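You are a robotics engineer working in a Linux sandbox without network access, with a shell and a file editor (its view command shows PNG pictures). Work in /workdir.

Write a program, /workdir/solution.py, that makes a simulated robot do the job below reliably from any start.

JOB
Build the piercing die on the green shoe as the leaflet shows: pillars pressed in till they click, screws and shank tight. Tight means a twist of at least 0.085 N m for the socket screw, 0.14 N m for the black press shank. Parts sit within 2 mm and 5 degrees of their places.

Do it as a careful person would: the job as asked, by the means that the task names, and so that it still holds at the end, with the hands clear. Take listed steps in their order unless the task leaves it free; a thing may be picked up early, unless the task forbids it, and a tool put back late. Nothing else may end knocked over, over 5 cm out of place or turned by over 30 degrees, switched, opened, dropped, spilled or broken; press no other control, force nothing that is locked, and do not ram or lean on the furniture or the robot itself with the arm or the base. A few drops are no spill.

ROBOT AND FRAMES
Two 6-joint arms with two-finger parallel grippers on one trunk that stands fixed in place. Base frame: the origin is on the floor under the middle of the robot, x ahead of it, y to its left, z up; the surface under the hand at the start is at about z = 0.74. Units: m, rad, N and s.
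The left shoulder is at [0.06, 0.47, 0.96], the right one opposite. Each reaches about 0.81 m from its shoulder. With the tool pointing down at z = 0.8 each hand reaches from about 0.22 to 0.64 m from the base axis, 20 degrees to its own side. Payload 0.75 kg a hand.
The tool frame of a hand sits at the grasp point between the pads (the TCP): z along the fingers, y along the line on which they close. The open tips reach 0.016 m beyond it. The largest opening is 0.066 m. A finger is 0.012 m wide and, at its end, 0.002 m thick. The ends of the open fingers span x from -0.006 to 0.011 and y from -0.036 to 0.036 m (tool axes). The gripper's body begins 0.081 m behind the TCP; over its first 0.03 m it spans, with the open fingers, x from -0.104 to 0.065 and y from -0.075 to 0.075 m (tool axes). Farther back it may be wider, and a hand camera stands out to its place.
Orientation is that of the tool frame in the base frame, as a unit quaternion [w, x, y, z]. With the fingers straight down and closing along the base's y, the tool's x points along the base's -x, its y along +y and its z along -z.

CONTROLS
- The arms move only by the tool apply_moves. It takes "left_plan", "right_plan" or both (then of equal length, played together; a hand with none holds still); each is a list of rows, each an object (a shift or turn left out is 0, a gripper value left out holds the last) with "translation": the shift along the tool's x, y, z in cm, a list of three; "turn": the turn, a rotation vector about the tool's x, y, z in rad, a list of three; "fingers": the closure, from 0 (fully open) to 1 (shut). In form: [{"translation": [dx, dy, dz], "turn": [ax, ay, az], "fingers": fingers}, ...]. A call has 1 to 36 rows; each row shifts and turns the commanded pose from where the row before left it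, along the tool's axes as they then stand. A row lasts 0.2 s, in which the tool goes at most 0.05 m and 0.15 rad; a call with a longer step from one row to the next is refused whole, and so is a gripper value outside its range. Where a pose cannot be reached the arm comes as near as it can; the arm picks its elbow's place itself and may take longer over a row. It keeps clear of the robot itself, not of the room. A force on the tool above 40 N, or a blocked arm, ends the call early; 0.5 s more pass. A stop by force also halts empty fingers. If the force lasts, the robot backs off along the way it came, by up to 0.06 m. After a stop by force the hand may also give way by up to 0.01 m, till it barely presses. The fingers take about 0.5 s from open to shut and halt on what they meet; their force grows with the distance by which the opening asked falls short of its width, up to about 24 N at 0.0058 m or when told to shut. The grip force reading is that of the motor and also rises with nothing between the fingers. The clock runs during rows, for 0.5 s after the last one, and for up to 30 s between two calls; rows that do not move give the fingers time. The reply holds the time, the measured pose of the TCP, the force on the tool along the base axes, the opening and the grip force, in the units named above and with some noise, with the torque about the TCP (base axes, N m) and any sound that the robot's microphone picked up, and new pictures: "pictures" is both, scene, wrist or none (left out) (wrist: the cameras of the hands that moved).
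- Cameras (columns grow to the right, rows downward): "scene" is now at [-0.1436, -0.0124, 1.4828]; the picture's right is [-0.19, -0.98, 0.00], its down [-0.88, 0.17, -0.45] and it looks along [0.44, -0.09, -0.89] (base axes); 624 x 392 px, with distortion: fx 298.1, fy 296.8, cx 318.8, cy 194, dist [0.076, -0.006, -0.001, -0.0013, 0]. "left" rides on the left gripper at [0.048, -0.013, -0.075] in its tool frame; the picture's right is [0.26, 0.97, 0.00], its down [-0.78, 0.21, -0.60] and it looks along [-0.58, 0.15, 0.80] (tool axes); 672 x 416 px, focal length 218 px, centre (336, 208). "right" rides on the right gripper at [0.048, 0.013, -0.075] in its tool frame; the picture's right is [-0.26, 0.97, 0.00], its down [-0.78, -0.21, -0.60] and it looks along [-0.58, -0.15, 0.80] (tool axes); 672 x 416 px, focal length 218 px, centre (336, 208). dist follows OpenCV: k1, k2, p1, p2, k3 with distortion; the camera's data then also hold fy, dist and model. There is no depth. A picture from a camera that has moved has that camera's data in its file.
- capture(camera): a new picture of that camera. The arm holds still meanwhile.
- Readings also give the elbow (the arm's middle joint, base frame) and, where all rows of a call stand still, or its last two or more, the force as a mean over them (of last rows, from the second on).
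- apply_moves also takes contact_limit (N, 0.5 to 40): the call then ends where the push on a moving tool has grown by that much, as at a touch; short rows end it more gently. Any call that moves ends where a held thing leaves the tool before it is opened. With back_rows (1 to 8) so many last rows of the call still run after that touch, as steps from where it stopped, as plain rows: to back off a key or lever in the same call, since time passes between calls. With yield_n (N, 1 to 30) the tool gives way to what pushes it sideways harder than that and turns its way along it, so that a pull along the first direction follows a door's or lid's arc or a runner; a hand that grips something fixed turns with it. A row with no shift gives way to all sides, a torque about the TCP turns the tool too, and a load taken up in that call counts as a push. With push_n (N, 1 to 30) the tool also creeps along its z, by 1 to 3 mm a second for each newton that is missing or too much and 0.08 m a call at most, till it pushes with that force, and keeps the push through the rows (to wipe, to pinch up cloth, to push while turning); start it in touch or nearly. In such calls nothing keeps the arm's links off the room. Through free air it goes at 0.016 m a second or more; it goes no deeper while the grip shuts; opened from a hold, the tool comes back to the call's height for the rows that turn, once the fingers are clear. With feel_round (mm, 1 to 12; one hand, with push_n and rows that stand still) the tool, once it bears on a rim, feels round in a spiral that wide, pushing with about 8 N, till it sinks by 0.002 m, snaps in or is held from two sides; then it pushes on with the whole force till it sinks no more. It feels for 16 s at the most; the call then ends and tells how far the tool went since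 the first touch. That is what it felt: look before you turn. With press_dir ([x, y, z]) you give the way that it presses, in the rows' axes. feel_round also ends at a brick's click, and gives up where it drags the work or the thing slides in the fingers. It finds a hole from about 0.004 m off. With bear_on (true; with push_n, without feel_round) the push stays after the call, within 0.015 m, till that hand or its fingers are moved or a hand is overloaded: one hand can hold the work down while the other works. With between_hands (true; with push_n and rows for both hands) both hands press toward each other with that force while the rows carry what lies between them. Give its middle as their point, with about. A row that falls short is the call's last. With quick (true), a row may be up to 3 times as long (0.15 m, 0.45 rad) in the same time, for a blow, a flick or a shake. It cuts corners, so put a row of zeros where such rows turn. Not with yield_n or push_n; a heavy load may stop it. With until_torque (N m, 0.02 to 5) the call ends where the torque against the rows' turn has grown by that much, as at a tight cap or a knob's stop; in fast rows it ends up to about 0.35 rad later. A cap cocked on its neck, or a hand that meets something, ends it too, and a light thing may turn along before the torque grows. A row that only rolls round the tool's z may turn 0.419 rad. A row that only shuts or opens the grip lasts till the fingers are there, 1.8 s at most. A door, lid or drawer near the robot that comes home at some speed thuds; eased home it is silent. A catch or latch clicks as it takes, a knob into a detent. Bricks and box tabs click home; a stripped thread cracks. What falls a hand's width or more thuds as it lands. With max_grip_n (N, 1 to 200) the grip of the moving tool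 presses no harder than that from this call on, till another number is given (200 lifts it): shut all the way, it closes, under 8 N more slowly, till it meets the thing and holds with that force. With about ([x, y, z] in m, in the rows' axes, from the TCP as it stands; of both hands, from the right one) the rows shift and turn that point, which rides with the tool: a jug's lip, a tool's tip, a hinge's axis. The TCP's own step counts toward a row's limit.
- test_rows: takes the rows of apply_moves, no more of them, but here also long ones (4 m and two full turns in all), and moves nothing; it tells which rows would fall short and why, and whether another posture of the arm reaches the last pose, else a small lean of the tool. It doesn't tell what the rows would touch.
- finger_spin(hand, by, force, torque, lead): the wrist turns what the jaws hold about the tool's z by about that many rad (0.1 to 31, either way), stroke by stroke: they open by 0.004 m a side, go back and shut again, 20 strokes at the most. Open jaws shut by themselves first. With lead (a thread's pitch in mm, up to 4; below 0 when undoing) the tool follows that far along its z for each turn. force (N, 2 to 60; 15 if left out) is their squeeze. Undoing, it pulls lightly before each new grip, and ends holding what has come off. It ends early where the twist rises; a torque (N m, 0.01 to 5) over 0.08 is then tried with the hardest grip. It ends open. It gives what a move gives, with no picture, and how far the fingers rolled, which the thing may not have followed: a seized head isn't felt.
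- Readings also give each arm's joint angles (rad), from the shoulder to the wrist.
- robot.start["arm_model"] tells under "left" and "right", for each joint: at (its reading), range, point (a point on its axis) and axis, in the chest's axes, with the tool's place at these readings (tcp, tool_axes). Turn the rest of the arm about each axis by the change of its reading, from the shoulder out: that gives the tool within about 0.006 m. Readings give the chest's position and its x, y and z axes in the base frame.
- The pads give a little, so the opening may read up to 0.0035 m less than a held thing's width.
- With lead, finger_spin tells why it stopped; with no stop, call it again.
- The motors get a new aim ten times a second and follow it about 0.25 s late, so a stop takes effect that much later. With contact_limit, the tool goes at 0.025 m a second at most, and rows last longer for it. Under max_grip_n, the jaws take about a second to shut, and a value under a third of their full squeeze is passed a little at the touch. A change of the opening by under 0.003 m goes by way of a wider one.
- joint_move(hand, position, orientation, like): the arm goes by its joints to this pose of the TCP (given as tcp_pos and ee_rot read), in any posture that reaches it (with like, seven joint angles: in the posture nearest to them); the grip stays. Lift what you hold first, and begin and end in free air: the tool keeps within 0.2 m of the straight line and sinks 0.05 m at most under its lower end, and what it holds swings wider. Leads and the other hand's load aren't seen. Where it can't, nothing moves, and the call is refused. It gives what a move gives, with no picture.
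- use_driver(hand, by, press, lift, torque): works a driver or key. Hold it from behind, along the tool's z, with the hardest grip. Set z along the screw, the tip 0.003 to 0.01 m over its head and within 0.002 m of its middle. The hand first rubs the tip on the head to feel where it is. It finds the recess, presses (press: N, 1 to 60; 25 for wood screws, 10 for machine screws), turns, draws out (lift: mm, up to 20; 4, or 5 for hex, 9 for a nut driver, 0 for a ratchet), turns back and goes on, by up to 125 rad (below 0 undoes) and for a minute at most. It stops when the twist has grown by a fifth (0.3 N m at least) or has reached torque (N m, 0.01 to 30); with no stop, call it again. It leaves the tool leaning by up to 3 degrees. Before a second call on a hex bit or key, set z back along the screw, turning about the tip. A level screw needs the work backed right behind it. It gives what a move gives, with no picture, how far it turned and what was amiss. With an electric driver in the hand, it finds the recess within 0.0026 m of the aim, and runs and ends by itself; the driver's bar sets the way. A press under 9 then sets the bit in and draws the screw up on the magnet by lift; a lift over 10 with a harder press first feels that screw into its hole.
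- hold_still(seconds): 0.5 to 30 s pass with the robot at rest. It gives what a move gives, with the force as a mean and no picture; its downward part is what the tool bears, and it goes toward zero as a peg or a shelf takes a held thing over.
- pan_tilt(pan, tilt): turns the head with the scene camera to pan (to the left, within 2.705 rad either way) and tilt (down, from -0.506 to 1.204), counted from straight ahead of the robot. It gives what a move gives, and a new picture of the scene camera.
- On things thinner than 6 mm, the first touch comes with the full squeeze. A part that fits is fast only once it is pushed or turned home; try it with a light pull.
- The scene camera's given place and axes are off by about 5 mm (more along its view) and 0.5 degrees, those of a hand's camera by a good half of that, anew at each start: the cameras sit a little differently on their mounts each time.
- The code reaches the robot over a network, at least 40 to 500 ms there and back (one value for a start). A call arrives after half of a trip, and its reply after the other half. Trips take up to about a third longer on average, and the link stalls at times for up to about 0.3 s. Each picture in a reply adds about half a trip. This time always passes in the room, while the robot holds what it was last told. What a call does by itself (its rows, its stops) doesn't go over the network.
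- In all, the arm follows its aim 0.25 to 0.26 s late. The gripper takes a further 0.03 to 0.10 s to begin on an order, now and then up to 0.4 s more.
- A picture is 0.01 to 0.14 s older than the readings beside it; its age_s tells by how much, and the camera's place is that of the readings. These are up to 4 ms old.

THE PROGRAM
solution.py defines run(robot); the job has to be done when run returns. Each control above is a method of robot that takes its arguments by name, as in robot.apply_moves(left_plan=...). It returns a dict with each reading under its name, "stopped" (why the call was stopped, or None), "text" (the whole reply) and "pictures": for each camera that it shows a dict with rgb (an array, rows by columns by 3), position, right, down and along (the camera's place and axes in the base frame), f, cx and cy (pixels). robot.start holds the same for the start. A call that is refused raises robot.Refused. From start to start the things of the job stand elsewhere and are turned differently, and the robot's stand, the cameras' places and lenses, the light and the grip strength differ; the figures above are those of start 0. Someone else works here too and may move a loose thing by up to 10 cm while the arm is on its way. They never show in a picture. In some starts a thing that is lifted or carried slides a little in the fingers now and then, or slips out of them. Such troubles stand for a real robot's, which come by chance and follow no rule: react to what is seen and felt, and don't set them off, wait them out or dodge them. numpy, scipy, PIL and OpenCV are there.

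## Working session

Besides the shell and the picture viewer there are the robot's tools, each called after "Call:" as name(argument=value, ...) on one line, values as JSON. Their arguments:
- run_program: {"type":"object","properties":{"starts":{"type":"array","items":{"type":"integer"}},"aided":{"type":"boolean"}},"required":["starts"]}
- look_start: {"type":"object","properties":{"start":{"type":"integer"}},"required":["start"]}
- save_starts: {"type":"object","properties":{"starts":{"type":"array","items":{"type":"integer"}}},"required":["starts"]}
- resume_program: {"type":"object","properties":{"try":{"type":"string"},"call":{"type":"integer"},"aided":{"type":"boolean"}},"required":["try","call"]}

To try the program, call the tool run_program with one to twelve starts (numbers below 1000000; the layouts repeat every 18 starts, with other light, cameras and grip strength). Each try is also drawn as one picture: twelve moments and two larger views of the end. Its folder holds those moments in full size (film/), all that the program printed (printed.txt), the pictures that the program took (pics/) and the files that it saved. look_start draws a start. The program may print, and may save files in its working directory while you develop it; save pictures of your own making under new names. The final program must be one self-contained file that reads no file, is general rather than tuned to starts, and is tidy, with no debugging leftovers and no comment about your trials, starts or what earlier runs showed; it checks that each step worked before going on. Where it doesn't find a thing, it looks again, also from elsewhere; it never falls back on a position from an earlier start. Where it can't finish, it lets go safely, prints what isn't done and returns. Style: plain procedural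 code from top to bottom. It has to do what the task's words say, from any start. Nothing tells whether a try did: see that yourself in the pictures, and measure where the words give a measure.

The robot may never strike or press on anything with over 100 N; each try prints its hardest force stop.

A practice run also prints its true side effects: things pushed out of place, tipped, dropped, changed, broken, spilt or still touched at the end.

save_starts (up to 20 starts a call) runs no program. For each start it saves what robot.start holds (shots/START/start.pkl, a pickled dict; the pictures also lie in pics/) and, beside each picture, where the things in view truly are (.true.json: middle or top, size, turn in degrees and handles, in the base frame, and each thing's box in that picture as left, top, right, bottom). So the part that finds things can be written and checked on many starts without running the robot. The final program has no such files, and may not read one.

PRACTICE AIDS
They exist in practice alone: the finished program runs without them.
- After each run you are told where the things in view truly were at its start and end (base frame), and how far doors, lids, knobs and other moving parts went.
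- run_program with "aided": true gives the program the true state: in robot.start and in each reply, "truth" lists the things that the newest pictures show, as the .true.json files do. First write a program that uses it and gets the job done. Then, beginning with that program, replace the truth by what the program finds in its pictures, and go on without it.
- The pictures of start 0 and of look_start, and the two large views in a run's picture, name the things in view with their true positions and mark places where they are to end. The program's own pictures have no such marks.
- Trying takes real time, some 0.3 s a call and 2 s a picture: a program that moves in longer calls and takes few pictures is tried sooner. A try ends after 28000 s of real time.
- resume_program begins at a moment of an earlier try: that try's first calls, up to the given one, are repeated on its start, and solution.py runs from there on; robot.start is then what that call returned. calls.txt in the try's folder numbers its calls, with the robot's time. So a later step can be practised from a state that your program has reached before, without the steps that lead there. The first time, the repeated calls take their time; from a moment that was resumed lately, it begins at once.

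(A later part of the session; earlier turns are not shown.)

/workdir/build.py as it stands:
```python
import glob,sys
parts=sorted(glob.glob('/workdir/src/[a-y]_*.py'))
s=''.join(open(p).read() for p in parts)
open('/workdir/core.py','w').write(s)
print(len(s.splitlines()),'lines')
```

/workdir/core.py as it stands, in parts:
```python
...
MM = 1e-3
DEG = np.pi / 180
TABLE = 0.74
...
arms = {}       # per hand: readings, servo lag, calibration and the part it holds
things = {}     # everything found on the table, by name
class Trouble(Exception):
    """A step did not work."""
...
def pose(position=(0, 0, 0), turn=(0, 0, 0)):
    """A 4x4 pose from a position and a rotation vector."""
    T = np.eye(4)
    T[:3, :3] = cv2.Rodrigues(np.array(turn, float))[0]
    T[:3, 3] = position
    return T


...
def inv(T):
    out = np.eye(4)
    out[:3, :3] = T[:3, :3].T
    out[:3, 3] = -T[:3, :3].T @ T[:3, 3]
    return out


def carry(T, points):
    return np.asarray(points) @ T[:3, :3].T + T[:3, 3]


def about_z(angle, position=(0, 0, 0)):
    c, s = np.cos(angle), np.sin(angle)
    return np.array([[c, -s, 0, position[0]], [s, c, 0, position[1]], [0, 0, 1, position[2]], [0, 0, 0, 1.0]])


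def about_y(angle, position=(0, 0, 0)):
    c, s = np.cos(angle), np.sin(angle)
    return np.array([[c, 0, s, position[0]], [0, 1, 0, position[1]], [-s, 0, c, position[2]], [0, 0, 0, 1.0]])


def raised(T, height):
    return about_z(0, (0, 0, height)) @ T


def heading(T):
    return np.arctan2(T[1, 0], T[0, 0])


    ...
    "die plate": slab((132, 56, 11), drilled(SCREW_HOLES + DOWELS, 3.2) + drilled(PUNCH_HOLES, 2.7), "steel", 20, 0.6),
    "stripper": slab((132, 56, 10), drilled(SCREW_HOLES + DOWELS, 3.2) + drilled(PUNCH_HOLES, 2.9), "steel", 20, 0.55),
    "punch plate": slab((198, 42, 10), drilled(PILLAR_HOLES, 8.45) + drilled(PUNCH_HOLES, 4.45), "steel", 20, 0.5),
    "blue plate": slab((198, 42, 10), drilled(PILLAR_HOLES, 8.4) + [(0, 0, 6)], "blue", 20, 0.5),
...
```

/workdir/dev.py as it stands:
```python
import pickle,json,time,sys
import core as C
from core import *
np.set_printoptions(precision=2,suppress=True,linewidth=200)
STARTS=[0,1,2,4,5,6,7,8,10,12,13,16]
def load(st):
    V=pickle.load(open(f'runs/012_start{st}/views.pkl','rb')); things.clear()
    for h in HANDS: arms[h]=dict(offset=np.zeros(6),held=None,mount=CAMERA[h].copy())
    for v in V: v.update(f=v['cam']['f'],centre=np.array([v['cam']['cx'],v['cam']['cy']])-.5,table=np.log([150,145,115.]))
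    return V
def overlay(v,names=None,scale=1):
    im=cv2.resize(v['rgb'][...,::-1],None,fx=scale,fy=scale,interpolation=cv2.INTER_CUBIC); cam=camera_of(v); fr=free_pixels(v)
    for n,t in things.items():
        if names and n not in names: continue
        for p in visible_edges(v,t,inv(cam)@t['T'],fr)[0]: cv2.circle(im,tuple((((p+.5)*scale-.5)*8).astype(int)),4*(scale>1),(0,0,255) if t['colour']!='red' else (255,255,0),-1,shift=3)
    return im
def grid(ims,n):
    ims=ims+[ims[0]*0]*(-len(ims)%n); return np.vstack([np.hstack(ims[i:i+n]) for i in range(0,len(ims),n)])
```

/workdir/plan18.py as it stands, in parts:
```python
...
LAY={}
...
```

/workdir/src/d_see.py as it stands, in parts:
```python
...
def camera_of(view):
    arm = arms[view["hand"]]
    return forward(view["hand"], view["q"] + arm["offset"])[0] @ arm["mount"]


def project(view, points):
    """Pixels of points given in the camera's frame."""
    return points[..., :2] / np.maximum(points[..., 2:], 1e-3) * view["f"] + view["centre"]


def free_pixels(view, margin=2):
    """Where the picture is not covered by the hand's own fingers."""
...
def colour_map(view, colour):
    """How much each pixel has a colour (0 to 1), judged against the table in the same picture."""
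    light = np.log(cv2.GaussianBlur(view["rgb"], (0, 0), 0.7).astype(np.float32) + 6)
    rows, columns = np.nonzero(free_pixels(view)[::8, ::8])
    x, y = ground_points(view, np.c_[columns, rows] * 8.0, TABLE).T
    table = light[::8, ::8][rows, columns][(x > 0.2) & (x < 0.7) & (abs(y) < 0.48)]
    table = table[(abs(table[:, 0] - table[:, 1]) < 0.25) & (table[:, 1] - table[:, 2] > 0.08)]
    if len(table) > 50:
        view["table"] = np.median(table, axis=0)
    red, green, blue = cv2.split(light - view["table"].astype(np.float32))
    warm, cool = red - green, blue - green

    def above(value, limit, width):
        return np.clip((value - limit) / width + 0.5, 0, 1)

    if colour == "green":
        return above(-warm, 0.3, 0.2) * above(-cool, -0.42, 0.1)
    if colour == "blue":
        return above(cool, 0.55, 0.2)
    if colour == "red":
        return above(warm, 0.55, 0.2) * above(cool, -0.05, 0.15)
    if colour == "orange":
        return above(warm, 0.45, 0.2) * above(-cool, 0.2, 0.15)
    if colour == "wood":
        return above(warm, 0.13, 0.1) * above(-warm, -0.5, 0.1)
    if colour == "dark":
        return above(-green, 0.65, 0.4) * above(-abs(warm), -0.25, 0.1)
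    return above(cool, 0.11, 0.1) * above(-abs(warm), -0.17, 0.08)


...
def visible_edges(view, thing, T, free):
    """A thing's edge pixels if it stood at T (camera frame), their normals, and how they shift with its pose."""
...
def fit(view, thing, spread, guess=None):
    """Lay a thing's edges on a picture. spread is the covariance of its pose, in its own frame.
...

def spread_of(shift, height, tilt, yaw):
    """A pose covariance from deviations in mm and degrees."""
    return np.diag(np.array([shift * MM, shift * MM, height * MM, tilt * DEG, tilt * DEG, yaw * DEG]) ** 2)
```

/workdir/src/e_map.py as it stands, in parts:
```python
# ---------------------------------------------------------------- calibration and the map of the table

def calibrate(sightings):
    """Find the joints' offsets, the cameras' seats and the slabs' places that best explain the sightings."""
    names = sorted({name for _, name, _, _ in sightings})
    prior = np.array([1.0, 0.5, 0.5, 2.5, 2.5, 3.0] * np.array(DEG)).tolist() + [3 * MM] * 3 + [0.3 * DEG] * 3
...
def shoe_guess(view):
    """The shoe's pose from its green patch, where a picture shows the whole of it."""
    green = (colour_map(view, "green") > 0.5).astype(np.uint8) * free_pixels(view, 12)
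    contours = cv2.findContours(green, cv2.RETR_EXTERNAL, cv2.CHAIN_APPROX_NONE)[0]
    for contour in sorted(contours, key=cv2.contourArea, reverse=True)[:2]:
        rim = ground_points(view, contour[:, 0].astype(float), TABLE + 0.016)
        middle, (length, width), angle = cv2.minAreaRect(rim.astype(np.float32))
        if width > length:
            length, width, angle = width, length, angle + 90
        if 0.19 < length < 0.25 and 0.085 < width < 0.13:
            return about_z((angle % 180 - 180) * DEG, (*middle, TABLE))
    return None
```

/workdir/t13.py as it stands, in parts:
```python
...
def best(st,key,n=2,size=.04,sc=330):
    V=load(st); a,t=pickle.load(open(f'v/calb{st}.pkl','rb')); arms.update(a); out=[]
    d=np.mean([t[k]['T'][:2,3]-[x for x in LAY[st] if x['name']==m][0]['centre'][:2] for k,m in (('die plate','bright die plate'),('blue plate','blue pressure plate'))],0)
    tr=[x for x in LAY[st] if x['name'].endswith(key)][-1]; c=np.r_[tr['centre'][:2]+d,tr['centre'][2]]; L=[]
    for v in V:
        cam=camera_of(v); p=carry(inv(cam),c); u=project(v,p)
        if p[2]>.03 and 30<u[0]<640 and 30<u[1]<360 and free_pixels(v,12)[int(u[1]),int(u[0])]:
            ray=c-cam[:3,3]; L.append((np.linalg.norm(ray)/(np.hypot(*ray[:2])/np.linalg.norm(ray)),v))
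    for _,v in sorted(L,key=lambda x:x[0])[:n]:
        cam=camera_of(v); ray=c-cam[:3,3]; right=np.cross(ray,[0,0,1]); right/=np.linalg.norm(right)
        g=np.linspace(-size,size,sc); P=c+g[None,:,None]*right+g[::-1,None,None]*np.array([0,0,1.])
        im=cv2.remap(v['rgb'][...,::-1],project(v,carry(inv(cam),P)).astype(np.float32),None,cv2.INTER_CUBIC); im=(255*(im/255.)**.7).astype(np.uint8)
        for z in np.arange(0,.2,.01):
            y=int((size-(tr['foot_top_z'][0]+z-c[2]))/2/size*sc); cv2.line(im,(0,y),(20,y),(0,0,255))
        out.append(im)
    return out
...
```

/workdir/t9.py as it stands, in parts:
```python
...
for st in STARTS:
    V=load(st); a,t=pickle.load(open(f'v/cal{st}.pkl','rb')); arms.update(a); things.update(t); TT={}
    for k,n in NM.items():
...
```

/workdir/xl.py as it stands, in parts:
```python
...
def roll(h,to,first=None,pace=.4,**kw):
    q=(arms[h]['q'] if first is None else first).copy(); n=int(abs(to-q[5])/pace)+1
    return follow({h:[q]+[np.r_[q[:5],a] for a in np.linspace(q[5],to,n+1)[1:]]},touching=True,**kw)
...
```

```bash
cd /workdir; cat > src/c_parts.py <<'E'
# ---------------------------------------------------------------- the parts

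def slab(size, colour, holes=(), mass=0.0):
    """A flat thing: its size and holes (x, y, radius) in mm; the origin is under its middle."""
    size = np.array(size) * MM
    corners = np.array([(x, y, z) for x in (-0.5, 0.5) for y in (-0.5, 0.5) for z in (0, 1)]) * size
    return dict(size=size, holes=np.reshape(holes, (-1, 3)) * MM, hull=corners, colour=colour, mass=mass)


def turned(sections, colour, mass=0.0, tip=0.0):
    """A round thing: its sections (radius, from, to) in mm above its foot; lying, its head end is tip degrees up."""
    sections = np.array(sections) * MM
    radius, length = sections[:, 0].max(), sections[:, 2].max()
    hull = [(r * np.cos(a), r * np.sin(a), z) for r, *ends in sections for z in ends for a in np.arange(8) * np.pi / 4]
    return dict(sections=sections, size=np.array([2 * radius, 2 * radius, length]), hull=np.array(hull),
                colour=colour, mass=mass, tip=tip * DEG)


def drilled(places, radius):
    return [(x, y, radius) for x, y in places]


PILLAR_HOLES = [(-83, 0), (83, 0)]
PUNCH_HOLES = [(-49.5, 0), (-16.5, 0), (16.5, 0), (49.5, 0)]
SCREW_HOLES = [(-57, 21), (57, -21)]
DOWELS = [(-57, -21), (57, 21)]
KINDS = {
    "shoe": slab((208, 96, 22), "green", drilled(PILLAR_HOLES, 8) + drilled(SCREW_HOLES, 2.9)),
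    "die plate": slab((132, 56, 11), "steel", drilled(SCREW_HOLES + DOWELS, 3.2) + drilled(PUNCH_HOLES, 2.7), 0.6),
    "stripper": slab((132, 56, 10), "steel", drilled(SCREW_HOLES + DOWELS, 3.2) + drilled(PUNCH_HOLES, 2.9), 0.55),
    "punch plate": slab((198, 42, 10), "steel", drilled(PILLAR_HOLES, 8.45) + drilled(PUNCH_HOLES, 4.45), 0.5),
    "blue plate": slab((198, 42, 10), "blue", drilled(PILLAR_HOLES, 8.4) + [(0, 0, 6)], 0.5),
    "screw": turned([(3, 0, 28), (5, 28, 34)], "dark", 0.01, 4),
    "pillar": turned([(8, 0, 105), (12, 16.5, 20.5), (6.3, 105, 110)], "steel", 0.17, -2.6),
    "spring": turned([(13, 0, 46)], "red", 0.04),
    "punch": turned([(2.5, 0, 20), (4, 20, 49), (6.5, 49, 54)], "steel", 0.02, 4.7),
    "shank": turned([(6, 0, 9.5), (12.5, 9.5, 24), (10.5, 24, 30), (12.5, 30, 49.5)], "dark", 0.14),
    "dowel": turned([(3, 0, 22)], "steel"),
    "rack": slab((250, 44, 41), "wood"),
    "short rest": slab((92, 160, 20), "wood"),
    "long rest": slab((148, 160, 20), "wood"),
    "key": turned([(45, 0, 112)], "orange"),
    "leaflet": slab((400, 120, 275), "white"),
    "base": slab((360, 1400, 105), "dark"),
}


def add_thing(name, kind, T):
    things[name] = dict(KINDS[kind], kind=kind, T=T, built=False)
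    return things[name]


E
python - <<'E'
s=open('/workdir/src/d_see.py').read()
s=s.replace('''    if colour == "dark":''','''    if colour == "white":
        return above(green, 0.2, 0.15) * above(cool, 0.08, 0.08)
    if colour == "dark":''')
open('/workdir/src/d_see.py','w').write(s)
E
cat >> src/e_map.py <<'E'
CELL, CORNER, CELLS = 0.0025, np.array([0.15, -0.65]), (280, 520)


def open_pixels(view):
    """Where the picture shows neither the fingers nor anything that has been found."""
    free, back = free_pixels(view), inv(camera_of(view))
    for thing in things.values():
        corners = carry(back @ thing["T"], thing["hull"])
        behind = corners[:, 2] < 0.01
        a, b = corners[~behind][:, None], corners[behind][None]
        cuts = a + (b - a) * (a[..., 2:] - 0.01) / (a[..., 2:] - b[..., 2:])
        corners = np.vstack([corners[~behind], cuts.reshape(-1, 3)])
        if len(corners):
            hull = cv2.convexHull(project(view, corners).round().astype(np.int32))
            cv2.fillConvexPoly(free, hull, 0)
            cv2.polylines(free, [hull], True, 0, 3)
    return free


def ground_map(views, colour, heights):
    """How much each cell of the table has a colour at these heights, as a mean over the views that see it."""
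    x, y = np.meshgrid(np.arange(CELLS[0], dtype=np.float32), np.arange(CELLS[1], dtype=np.float32))
    total, weights = np.zeros_like(x), np.full_like(x, 2.0)
    for view in views:
        free = open_pixels(view).astype(np.float32)
        layers = cv2.merge([colour_map(view, colour) * free, free])
        lens = np.array([[view["f"], 0, view["centre"][0]], [0, view["f"], view["centre"][1]], [0, 0, 1]])
        for height in heights:
            H = lens @ inv(camera_of(view))[:3] @ [[CELL, 0, CORNER[0]], [0, CELL, CORNER[1]], [0, 0, height], [0, 0, 1]]
            found, seen = cv2.split(cv2.warpPerspective(layers, H, CELLS, flags=cv2.INTER_LINEAR | cv2.WARP_INVERSE_MAP))
            depth = float(H[2, 0]) * x + float(H[2, 1]) * y + float(H[2, 2])
            weight = (depth > 0.04) / (depth ** 2 + 0.15 ** 2) / len(heights)
            total += weight * found
            weights += weight * seen
    return total / weights
E
python build.py; cat > t14.py <<'E'
from dev import *
ims=[]
for st in [int(a) for a in sys.argv[2:]]:
    V=load(st); a,t=pickle.load(open(f'v/calb{st}.pkl','rb')); arms.update(a)
    add_thing('base','base',pose((-.01,0,.74)))
    if sys.argv[1]=='b':
        for n in t: add_thing(n,n,t[n]['T'])
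        for n,k,a,b in (('r1','short rest','die plate','stripper'),('r2','long rest','punch plate','blue plate')): add_thing(n,k,about_z(heading(t[a]['T']),(*(t[a]['T']+t[b]['T'])[:2,3]/2,.74)))
    t0=time.time()
    L=(('steel',[.77]),('wood',[.781]),('white',[.742]),('orange',[.845])) if sys.argv[1]=='a' else (('dark',[.75,.76,.77]),('red',[.75,.765,.78]),('wood',[.802]),('steel',[.795,.80]))
    for c,hs in L:
        m=ground_map(V,c,hs); im=cv2.applyColorMap((m.T[::-1,::-1]*255).astype(np.uint8),cv2.COLORMAP_INFERNO); cv2.putText(im,f'{st} {c}',(4,16),0,.6,(0,255,0),2); ims.append(im)
    print(time.time()-t0)
cv2.imwrite('v/a.png',grid(ims,4))
E
rm -f v/a.png; python t14.py a 0 5 8 12
```

```text
692 lines
3.33349347114563
3.1315510272979736
2.2428524494171143
2.1722450256347656
```

View /workdir/v/a.png

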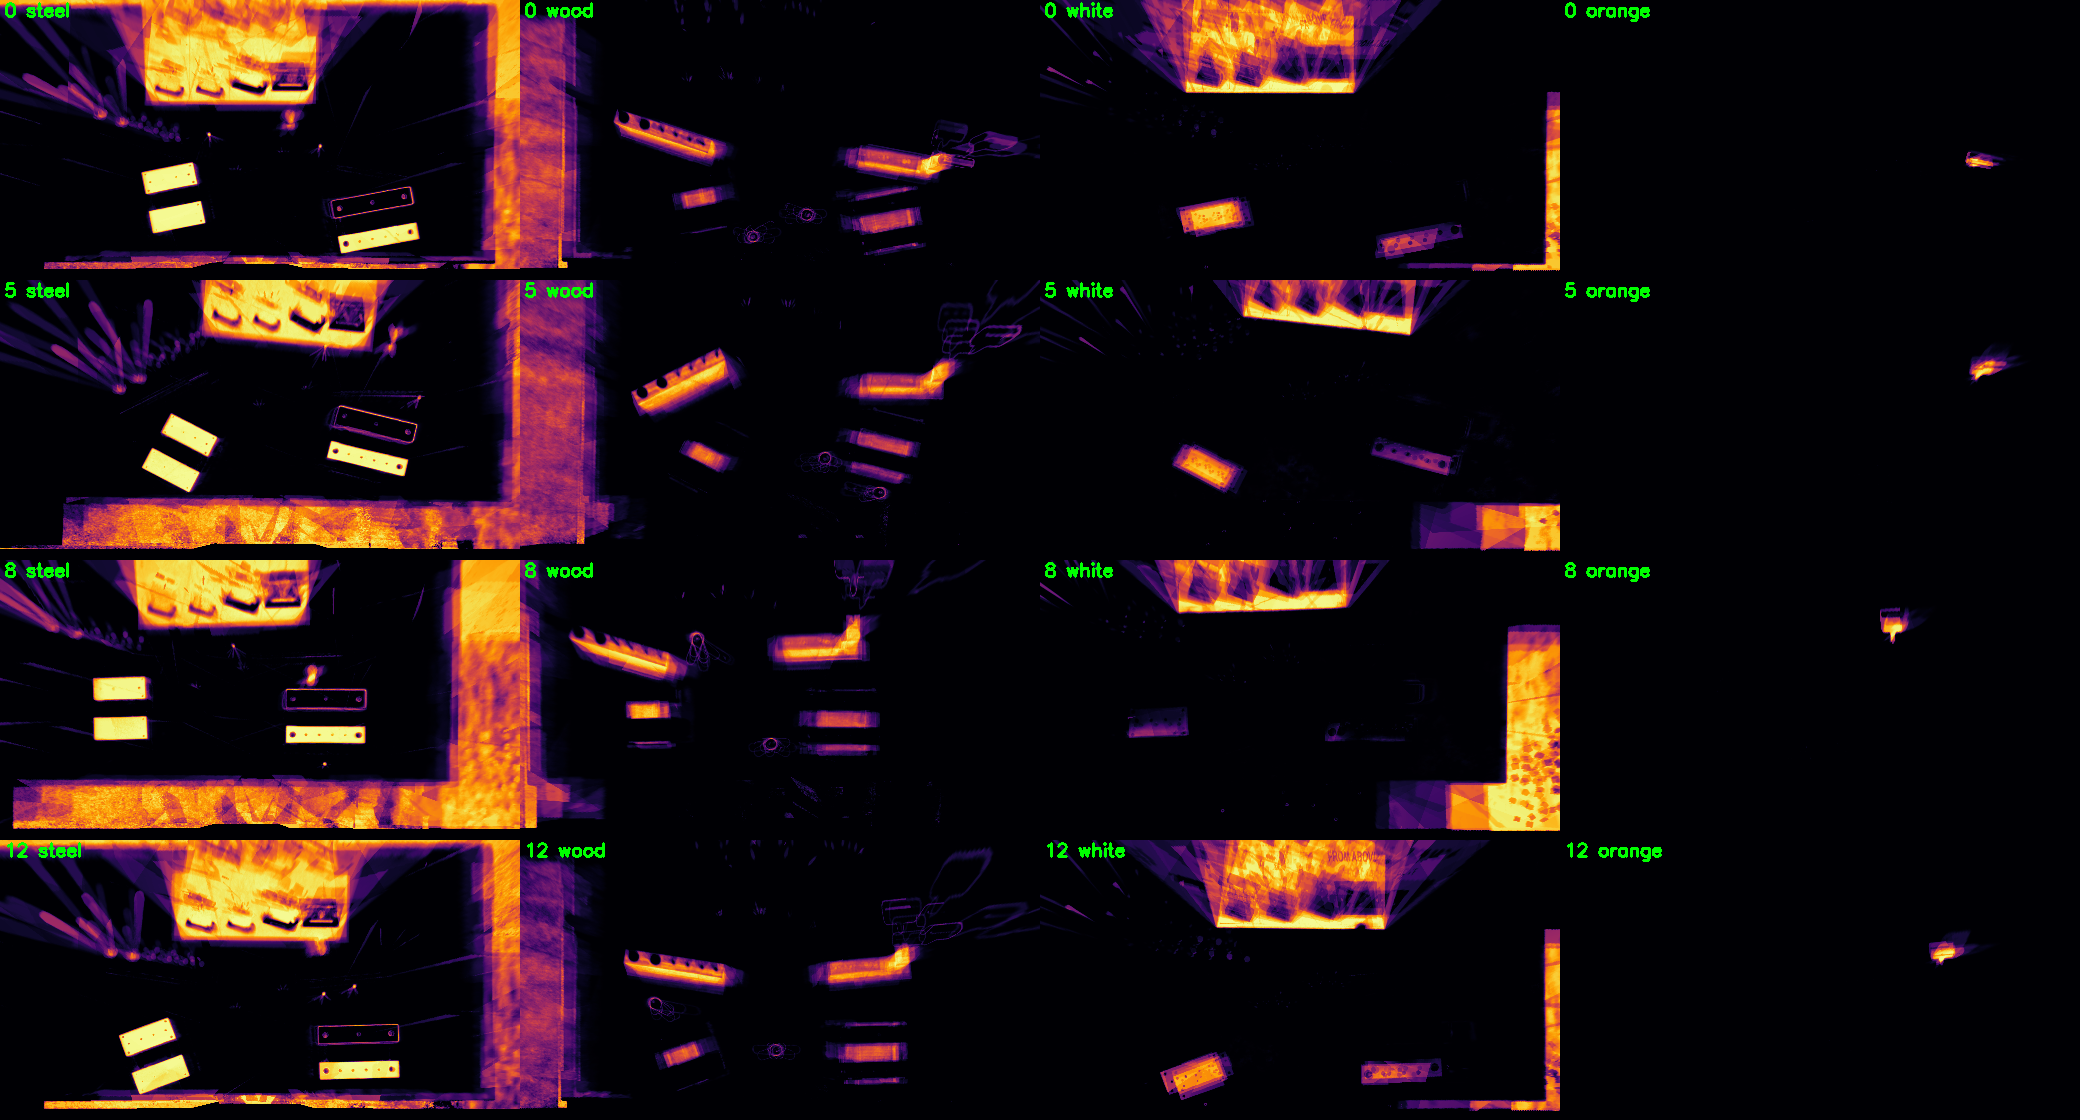

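```bash
cd /workdir; rm -f v/a.png; python t14.py b 0 5 10 12; cp v/a.png v/b.png; python - <<'E'
from dev import *
ims=[]
for st,ks in ((0,(14,15)),(12,(14,15))):
    V=load(st)
    for k in ks: ims.append(V[k]['rgb'][...,::-1])
cv2.imwrite('v/a.png',grid(ims,2))
E
```

```text
4.622429847717285
4.59063720703125
3.330220937728882
3.171790361404419
```

View /workdir/v/b.png

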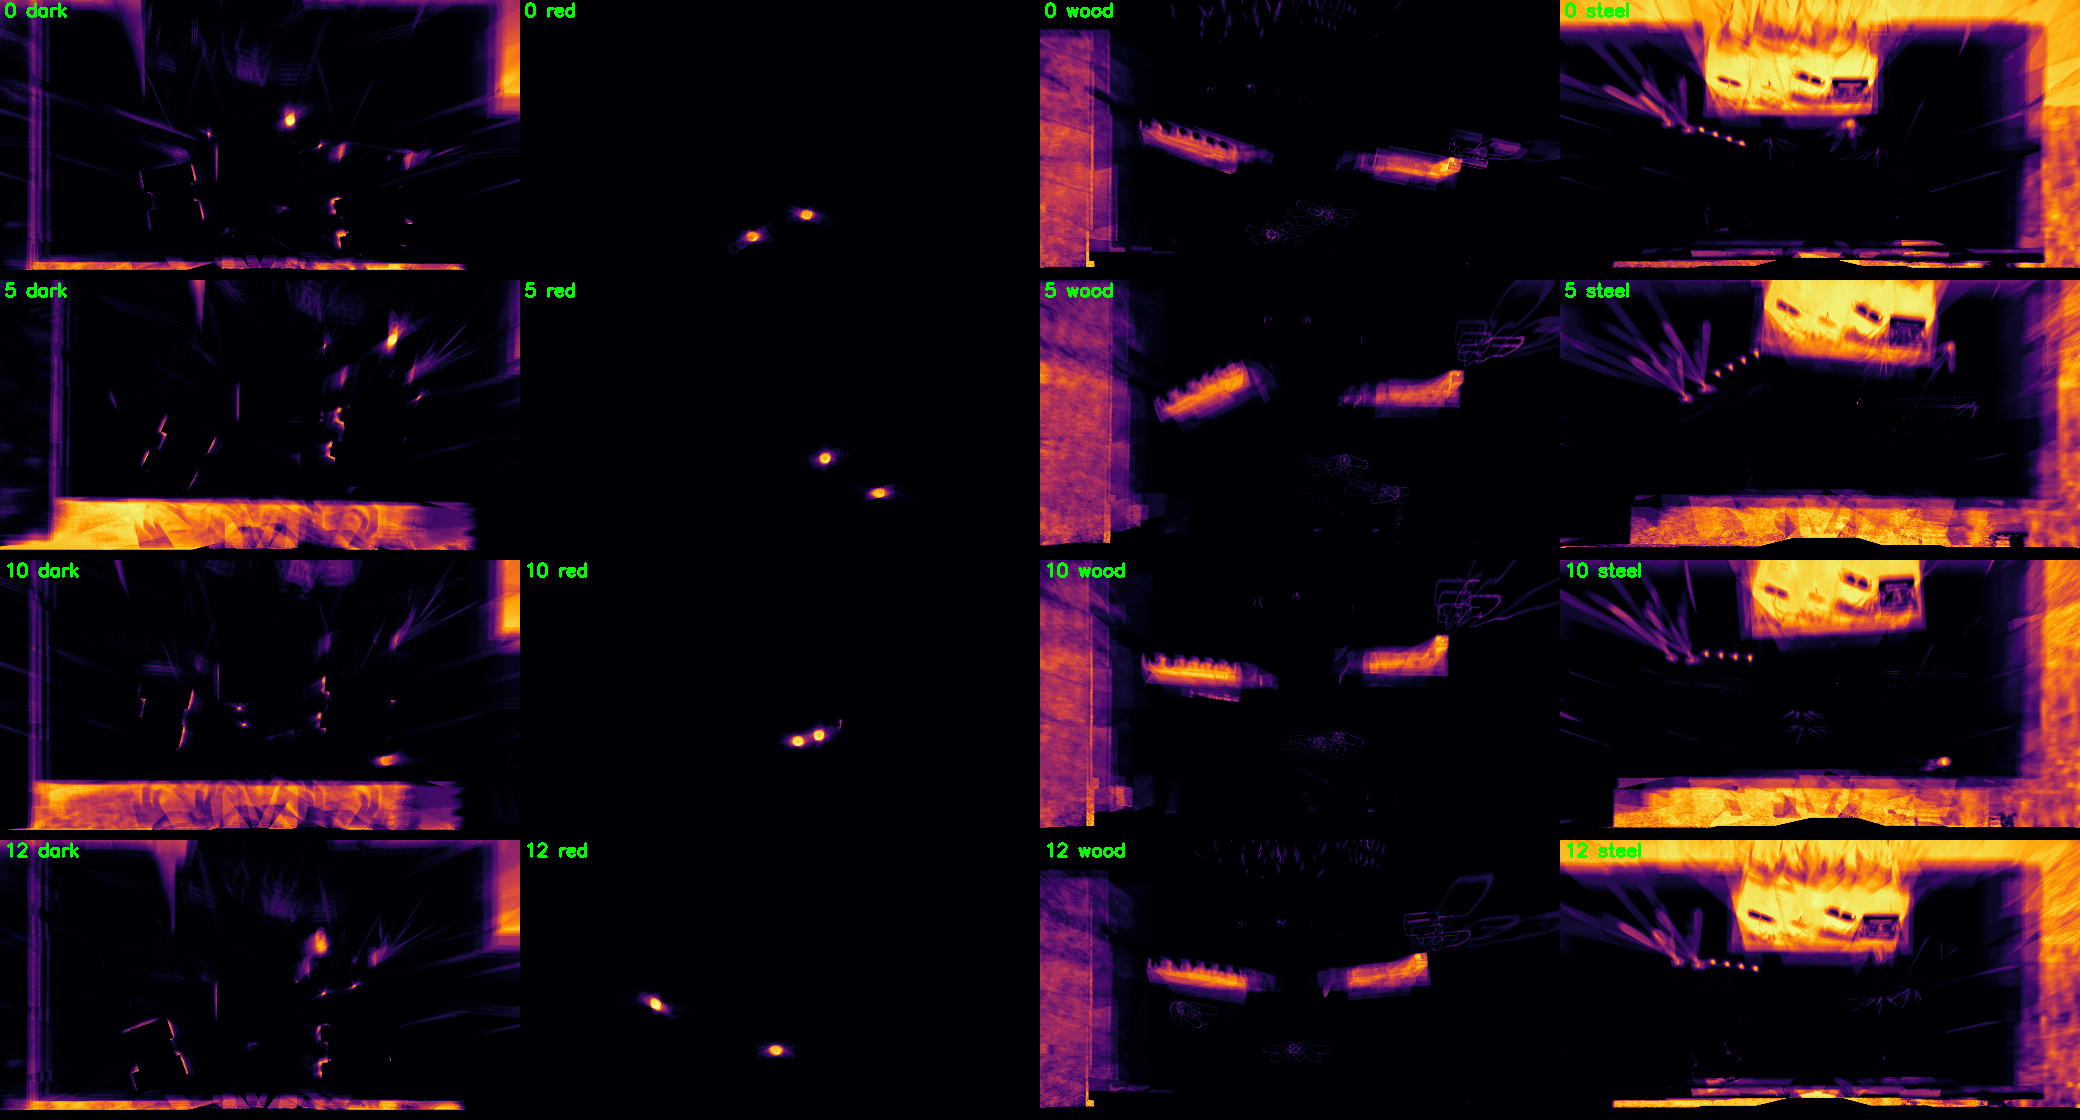

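View /workdir/v/a.png

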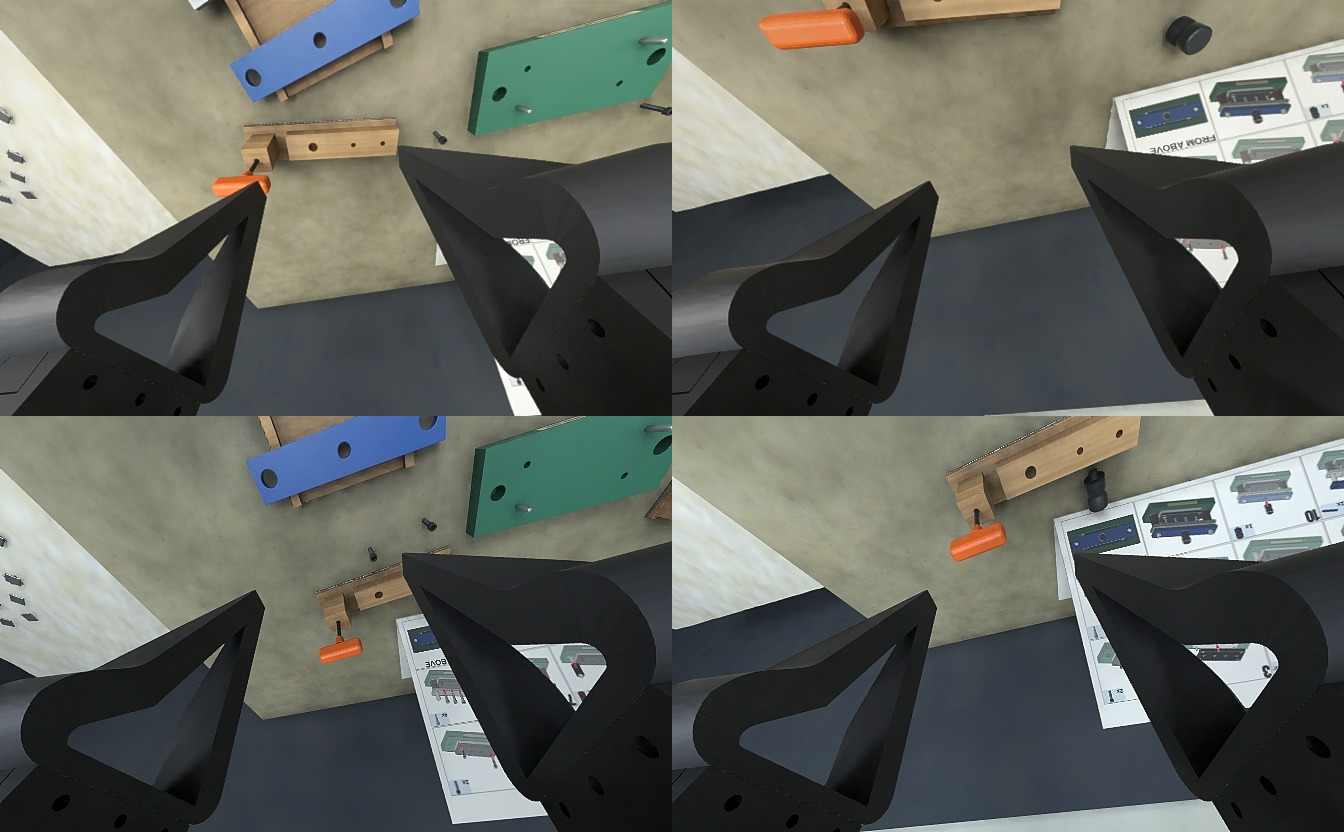

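```bash
cd /workdir; python - <<'E'
s=open('/workdir/src/c_parts.py').read()
s=s.replace('"dark", 0.01','"steel", 0.01').replace('"dark", 0.14','"steel", 0.14')
s=s.replace('''    "key": turned([(45, 0, 112)], "orange"),
    "leaflet": slab((400, 120, 275), "white"),
    "base": slab((360, 1400, 105), "dark"),''','''    "block": slab((196, 44, 20), "wood"),
    "key": turned([(26, 0, 90), (42, 90, 120)], "orange"),
    "leaflet": slab((430, 20, 300), "white"),
    "base": slab((360, 1400, 105), None),''')
open('/workdir/src/c_parts.py','w').write(s)
s=open('/workdir/src/d_see.py').read()
s=s.replace('''    if colour == "dark":
        return above(-green, 0.65, 0.4) * above(-abs(warm), -0.25, 0.1)
''','''    if colour == "table":
        return above(-abs(cool), -0.1, 0.06) * above(-abs(warm), -0.11, 0.06)
''')
a=s.index('def spread_of')
s=s[:a]+'''def spread_of(shift, height, tilt, yaw, T=np.eye(4)):
    """A pose covariance in the frame T, from deviations on the table in mm and degrees."""
    R = np.kron(np.eye(2), T[:3, :3])
    return R.T @ np.diag(np.array([shift * MM, shift * MM, height * MM, tilt * DEG, tilt * DEG, yaw * DEG]) ** 2) @ R


def locate(views, thing, T, spread, count=3):
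    """Fit a thing in the views that show most of it. Returns its pose and the share of its edges found."""
    shown = [len(visible_edges(view, thing, inv(camera_of(view)) @ T, free_pixels(view))[0]) for view in views]
    scores = []
    for index in np.argsort(shown)[::-1][:count]:
        result = fit(views[index], thing, spread, T)
        if result["count"]:
            scores.append(result["score"])
        if result["score"] > 0.45:
            T = result["T"]
            spread = np.linalg.inv(np.linalg.inv(spread) + 0.3 * result["information"]) + spread_of(0.5, 0.3, 0.1, 0.1)
    return T, np.mean(scores) if scores else 0.0


'''
open('/workdir/src/d_see.py','w').write(s)
s=open('/workdir/src/e_map.py').read()
s=s.replace('''    return None




CELL, CORNER, CELLS = 0.0025, np.array([0.15, -0.65]), (280, 520)

''','''    return None

''').replace('''# ---------------------------------------------------------------- calibration and the map of the table
''','''# ---------------------------------------------------------------- calibration and the map of the table

CELL, CORNER, CELLS = 0.0025, np.array([0.15, -0.65]), (280, 520)

''')
s+='''

def patches(layer, length, width, count):
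    """Where patches of this size stand out of a ground map: their middles, directions and contrasts."""
    cells = int(np.hypot(length, width) / 2 / CELL) + 6
    x, y = np.meshgrid(*[np.arange(-cells, cells + 1) * CELL] * 2)
    best, direction = np.zeros_like(layer), np.zeros_like(layer)
    for yaw in np.linspace(-np.pi, 0, 1 if length == width else int(min(45, 300 * length + 6)), endpoint=False):
        c, s = np.cos(yaw), np.sin(yaw)
        beyond = np.maximum(abs(c * x + s * y) - length / 2, abs(c * y - s * x) - width / 2)
        inside, ring = beyond < 0, (beyond > 0.002) & (beyond < 0.01)
        contrast = cv2.filter2D(layer, -1, inside / inside.sum() - ring / ring.sum())
        direction[contrast > best] = yaw
        best = np.maximum(best, contrast)
    found = []
    for _ in range(count):
        _, contrast, _, (column, row) = cv2.minMaxLoc(best)
        if contrast > 0.12:
            found.append((CORNER + CELL * np.array([column, row]), float(direction[row, column]), contrast))
        cv2.circle(best, (column, row), int(max(length / 2, 0.01) / CELL), 0, -1)
    return found


def centre_of(thing, T=None):
    return carry(thing["T"] if T is None else T, (0, 0, thing["size"][2] / 2))


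def lying(thing, middle, yaw):
    """The pose of a round thing that lies on the table with its head toward yaw."""
    T = about_z(yaw, (*middle, 0)) @ about_y(np.pi / 2 - thing["tip"]) @ pose((0, 0, -thing["size"][2] / 2))
    return raised(T, TABLE - carry(T, thing["hull"])[:, 2].min())


def candidates(views, kind, way, floor=TABLE, tries=6):
    """Poses in which the pictures show a kind of thing "upright", "lying" or "upside down", the best first."""
    thing = KINDS[kind]
    length, width, height = thing["size"]
    if "sections" not in thing:
        spots = patches(ground_map(views, thing["colour"], [floor + height]), length, width, tries)
        guesses = [(about_z(yaw, (*middle, floor)), contrast) for middle, yaw, contrast in spots]
    elif way == "lying":
        spots = patches(ground_map(views, thing["colour"], [floor + width / 2]), height, 0.7 * width, tries)
        guesses = [(lying(thing, middle, yaw + turn), contrast) for middle, yaw, contrast in spots for turn in (0, np.pi)]
    else:
        layer = ground_map(views, thing["colour"], floor + height * np.array([0.35, 0.65, 0.9]))
        flip = about_y(np.pi, (0, 0, height)) if way == "upside down" else np.eye(4)
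        guesses = [(pose((*middle, floor)) @ flip, contrast)
                   for middle, _, contrast in patches(layer, 0.7 * width, 0.7 * width, tries)]
    found = []
    for T, contrast in guesses:
        yaw = 2.5 if "sections" not in thing else 6 if way == "lying" else 0.01
        T, score = locate(views, thing, T, spread_of(2 + 15 * length, 0.7, 0.3, yaw, T))
        found.append(dict(T=T, score=score, contrast=contrast))
    return sorted(found, key=lambda entry: -entry["score"])


def brightness(views, T):
    """How bright the top of a plate is against the table."""
    values = []
    for view in views:
        spot = carry(inv(camera_of(view)) @ T, (0, 0.014, 0.01))
        column, row = project(view, spot).round().astype(int)
        if 0 <= row < view["rgb"].shape[0] and 0 <= column < view["rgb"].shape[1] and free_pixels(view)[row, column]:
            values.append(np.log(view["rgb"][row, column, 1] + 6.0) - view["table"][1])
    return np.median(values)


def leaflet_pose(views):
    """The leaflet leans back from the long near edge of the white patch behind the shoe."""
    white = (ground_map(views, "white", [TABLE + 0.002]) > 0.6).astype(np.uint8)
    shoe = np.round((things["shoe"]["T"][:2, 3] - CORNER) / CELL).astype(int)
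    behind = np.zeros_like(white)
    behind[max(shoe[1] - 130, 0):shoe[1] + 130, shoe[0] + 30:] = 1
    contours = cv2.findContours(cv2.morphologyEx(white * behind, cv2.MORPH_OPEN, np.ones((9, 3))),
                                cv2.RETR_EXTERNAL, cv2.CHAIN_APPROX_NONE)[0]
    rim = [contour for contour in contours if len(contour) > 40]
    if not rim:
        raise Trouble("the leaflet was not seen")
    rim = CORNER + CELL * cv2.approxPolyDP(cv2.convexHull(np.vstack(rim)), 2, True)[:, 0]
    a, b = min(zip(rim, np.roll(rim, 1, 0)), key=lambda edge: -(edge[0] - edge[1])[1] ** 2 + (edge[0] + edge[1])[0] / 2)
    yaw = np.arctan((a - b)[0] / (b - a)[1]) - np.pi / 2
    return about_z(yaw, (*(a + b) / 2, TABLE)) @ pose(turn=(-LEAFLET_LEAN, 0, 0)) @ pose((0, 0.008, 0))


'''
s=s.replace("(280, 520)\n","(280, 520)\nLEAFLET_LEAN = 15 * DEG\n")
open('/workdir/src/e_map.py','w').write(s)
E
python build.py; cat > t15.py <<'E'
from dev import *
from plan18 import LAY
def pr(tag,c): print('   ',tag,' | '.join('%.0f %.0f %.0f s%.2f c%.2f'%(*(e['T'][:2,3]*1e3),heading(e['T'])/DEG,e['score'],e['contrast']) for e in c[:5])); return c
for st in [int(a) for a in sys.argv[1:]] or STARTS:
    V=load(st); a,t=pickle.load(open(f'v/cal{st}.pkl','rb')); arms.update(a); t0=time.process_time()
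    add_thing('base','base',pose((-.01,0,.74))); add_thing('shoe','shoe',t['shoe']['T']); print(st)
    add_thing('leaflet','leaflet',leaflet_pose(V)); print('    leaflet',(things['leaflet']['T']-things['shoe']['T'])[:2,3]*1e3,heading(things['leaflet']['T'])/DEG)
    for k in ('blue plate','punch plate'): add_thing(k,k,pr(k,candidates(V,k,'upright',.76,3))[0]['T'])
    c=pr('die',candidates(V,'die plate','upright',.76,4))[:2]; c.sort(key=lambda e:brightness(V,e['T'])); print('    ',[brightness(V,e['T']) for e in c])
    add_thing('stripper','stripper',c[0]['T']); add_thing('die plate','die plate',c[1]['T'])
    for n,a,b in (('short rest','die plate','stripper'),('long rest','punch plate','blue plate')): add_thing(n,n,about_z(heading(things[a]['T']),(*(things[a]['T']+things[b]['T'])[:2,3]/2,.74)))
    for k in ('rack','block'): add_thing(k,k,pr(k,candidates(V,k,'upright',.74,3))[0]['T'])
    print('    key',patches(ground_map(V,'orange',[.85]),.04,.04,2))
    for k in ('spring','shank','screw'):
        c=pr(k,candidates(V,k,'upright',.74,6))
        for i in range(1 if k=='shank' else 2): add_thing(f'{k} {i}',k,c[i]['T'])
    print('    t',time.process_time()-t0)
    pickle.dump((arms,things),open(f'v/found{st}.pkl','wb'))
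E
python t15.py 0 5 8 10 12
```

```text
797 lines
0
    leaflet [182.79  74.37] -90.0
    blue plate 343 -282 -80 s0.90 c0.70 | 328 -197 -80 s0.45 c0.30 | 359 -367 -80 s0.44 c0.30
    punch plate 255 -298 -80 s0.92 c0.89 | 848 395 -92 s0.41 c0.43 | 848 -190 -92 s0.39 c0.42
    die 405 225 -79 s0.88 c0.88 | 306 206 -79 s0.88 c0.90 | 415 160 -80 s0.39 c0.35 | 848 -160 -92 s0.32 c0.41
     [np.float64(-0.7116407103763591), np.float64(0.4283493546549595)]
    rack 518 270 -108 s0.65 c0.32 | 442 -288 -96 s0.40 c0.34 | 445 -412 -80 s0.34 c0.23
    block 464 -269 -101 s0.59 c0.30 | 442 -368 -84 s0.40 c0.36 | 191 649 -92 s0.33 c0.22
    key [(array([ 0.45, -0.39]), -3.1415927410125732, 0.40425756573677063), (array([ 0.44, -0.41]), -3.1415927410125732, 0.2854700982570648)]
    spring 314 -68 -0 s0.90 c0.56 | 313 -68 0 s0.88 c0.40 | 258 66 0 s0.88 c0.49 | 258 67 0 s0.87 c0.36 | 258 67 -0 s0.86 c0.35
    shank 547 -77 -0 s0.61 c0.55 | 185 -192 0 s0.35 c0.44 | 185 -528 0 s0.27 c0.44 | 185 -205 0 s0.25 c0.42 | 182 -550 0 s0.23 c0.45
    screw 513 126 -0 s0.82 c0.54 | 485 -152 -0 s0.82 c0.55 | 560 398 -0 s0.46 c0.39 | 186 -98 0 s0.44 c0.42 | 180 -555 0 s0.19 c0.41
    t 25.870533007
5
    leaflet [194.27   6.31] -96.42347043655656
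    blue plate 490 -291 -104 s0.94 c0.82 | 508 -213 -104 s0.52 c0.35 | 468 -376 -104 s0.45 c0.35
    punch plate 402 -270 -104 s0.79 c0.90 | 846 -257 179 s0.53 c0.49 | 200 -255 -92 s0.33 c0.41
    die 373 222 -118 s0.84 c0.90 | 461 176 -118 s0.80 c0.87 | 208 -280 -92 s0.32 c0.38 | 840 -285 -176 s0.19 c0.35
     [np.float64(-0.8443781271823423), np.float64(0.26991943753766456)]
    rack 601 248 -65 s0.42 c0.36 | 588 -322 -72 s0.34 c0.29 | 648 -432 -44 s0.33 c0.20
    block 612 -310 -91 s0.63 c0.33 | 618 -402 -60 s0.31 c0.32 | 210 598 -88 s0.30 c0.21
    key [(array([ 0.62, -0.4 ]), -3.1415927410125732, 0.4782736897468567), (array([ 0.62, -0.42]), -3.1415927410125732, 0.4269835352897644)]
    spring 402 -113 -0 s0.86 c0.34 | 402 -113 0 s0.84 c0.56 | 316 -248 0 s0.84 c0.57 | 402 -113 -0 s0.83 c0.36 | 316 -248 0 s0.81 c0.40
    shank 698 -332 0 s0.57 c0.52 | 778 -275 0 s0.36 c0.43 | 765 -275 0 s0.33 c0.46 | 753 -275 0 s0.33 c0.50 | 730 -278 0 s0.24 c0.41
    screw 684 -163 0 s0.80 c0.39 | 553 -397 -0 s0.70 c0.40 | 713 -273 -0 s0.48 c0.44 | 722 -274 0 s0.44 c0.55 | 742 -271 -0 s0.31 c0.44
    t 23.42015866
8
    leaflet [184.72  -5.11] -88.28506980447345
    blue plate 503 -166 -90 s0.95 c0.74 | 502 -246 -90 s0.50 c0.31 | 498 -65 -88 s0.42 c0.34
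    punch plate 412 -165 -90 s0.87 c0.86 | 522 325 -88 s0.40 c0.39 | 422 325 -88 s0.34 c0.40
    die 428 347 -88 s0.85 c0.90 | 528 351 -88 s0.81 c0.87 | 205 -250 -88 s0.32 c0.37 | 430 282 -88 s0.30 c0.37
     [np.float64(-0.8578989649307811), np.float64(0.03974019244048499)]
    rack 601 384 -106 s0.45 c0.39 | 647 -94 -87 s0.42 c0.32 | 555 648 180 s0.41 c0.31
    block 655 -110 -88 s0.63 c0.39 | 631 353 -106 s0.52 c0.25 | 272 648 180 s0.38 c0.25
    key [(array([ 0.67, -0.18]), -3.1415927410125732, 0.541874885559082), (array([ 0.67, -0.2 ]), -3.1415927410125732, 0.39731740951538086)]
    spring 388 22 0 s0.81 c0.54 | 388 22 -0 s0.80 c0.34 | 389 22 0 s0.75 c0.42 | 646 206 0 s0.73 c0.52 | 648 206 -0 s0.60 c0.40
    shank 557 -129 -0 s0.57 c0.61 | 558 -129 0 s0.55 c0.38 | 545 -127 0 s0.41 c0.43 | 188 -100 0 s0.26 c0.35 | 185 -258 0 s0.19 c0.33
    screw 339 -163 -0 s0.57 c0.46 | 842 -115 0 s0.41 c0.55 | 808 -118 0 s0.33 c0.41 | 798 -120 0 s0.31 c0.39 | 830 -115 0 s0.30 c0.56
    t 22.283760931000003
10
    leaflet [216.58 -40.  ] -85.84035770628736
    blue plate 525 -255 -96 s0.96 c0.84 | 533 -169 -96 s0.57 c0.36 | 515 -336 -96 s0.50 c0.35
    punch plate 435 -245 -96 s0.88 c0.89 | 510 202 -104 s0.38 c0.39 | 415 228 -104 s0.35 c0.40
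    die 415 255 -103 s0.86 c0.91 | 512 232 -103 s0.74 c0.85 | 495 167 -104 s0.38 c0.36 | 205 470 -88 s0.36 c0.36
     [np.float64(-0.8344323807353398), np.float64(0.1975508355806057)]
    rack 611 281 -94 s0.54 c0.43 | 624 -288 -68 s0.41 c0.31 | 199 647 -91 s0.38 c0.20
    block 651 -271 -90 s0.72 c0.37 | 648 -184 -90 s0.39 c0.21 | 668 -372 -36 s0.30 c0.29
    key [(array([ 0.66, -0.37]), -3.1415927410125732, 0.5101543068885803), (array([ 0.65, -0.35]), -3.1415927410125732, 0.40221211314201355)]
    spring 396 -47 -0 s0.90 c0.34 | 411 -99 -0 s0.89 c0.33 | 396 -47 0 s0.89 c0.56 | 396 -47 -0 s0.87 c0.43 | 410 -99 0 s0.86 c0.56
    shank 347 -319 0 s0.73 c0.63 | 347 -319 0 s0.69 c0.35 | 346 -316 0 s0.57 c0.38 | 185 518 0 s0.30 c0.34 | 188 118 0 s0.29 c0.33
    screw 436 39 -0 s0.77 c0.55 | 477 51 0 s0.77 c0.56 | 182 -187 -0 s0.41 c0.38 | 182 115 0 s0.25 c0.36 | 180 533 0 s0.22 c0.36
    t 23.83466337200001
12
    leaflet [187.38  -4.76] -90.68614419783522
    blue plate 364 -248 -88 s0.96 c0.76 | 362 -162 -88 s0.48 c0.33 | 366 -333 -88 s0.46 c0.33
    punch plate 274 -251 -88 s0.89 c0.89 | 846 263 -91 s0.40 c0.46 | 198 218 -84 s0.36 c0.45
    die 264 246 -70 s0.93 c0.81 | 357 281 -70 s0.84 c0.87 | 845 -245 -92 s0.37 c0.40 | 848 230 -92 s0.33 c0.43
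     [np.float64(-0.714966286217936), np.float64(0.5585874519465053)]
    rack 543 265 -98 s0.59 c0.43 | 542 -203 -84 s0.53 c0.34 | 519 140 -98 s0.43 c0.22
    block 543 -222 -85 s0.65 c0.35 | 535 -132 -84 s0.42 c0.19 | 562 -318 -64 s0.35 c0.28
    key [(array([ 0.56, -0.3 ]), -3.1415927410125732, 0.5085352063179016), (array([ 0.57, -0.32]), -3.1415927410125732, 0.45100075006484985)]
    spring 440 309 -0 s0.88 c0.56 | 440 309 0 s0.86 c0.33 | 324 8 -0 s0.86 c0.43 | 324 8 0 s0.85 c0.57 | 439 309 0 s0.85 c0.43
    shank 602 -152 -0 s0.40 c0.58 | 187 422 0 s0.38 c0.52 | 188 398 0 s0.36 c0.51 | 188 515 0 s0.36 c0.52 | 188 410 0 s0.35 c0.53
    screw 483 -237 0 s0.83 c0.52 | 465 -161 -0 s0.78 c0.52 | 582 -157 0 s0.44 c0.45 | 698 -216 0 s0.39 c0.47 | 182 -17 0 s0.36 c0.41
    t 24.651748624999996
```

```bash
cd /workdir; cat > t16.py <<'E'
from dev import *
ims=[]
for a in sys.argv[1:]:
    st,*ks=[int(x) for x in a.split(',')]
    V=load(st); a,t=pickle.load(open(f'v/found{st}.pkl','rb')); arms.update(a); things.update(t)
    for k in ks: ims.append(overlay(V[k],None,1.4)[:400])
cv2.imwrite('v/a.png',grid(ims,2))
E
rm -f v/a.png; python t16.py 5,2,3 0,2,14 12,15,16
```

```text
(no output)
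```

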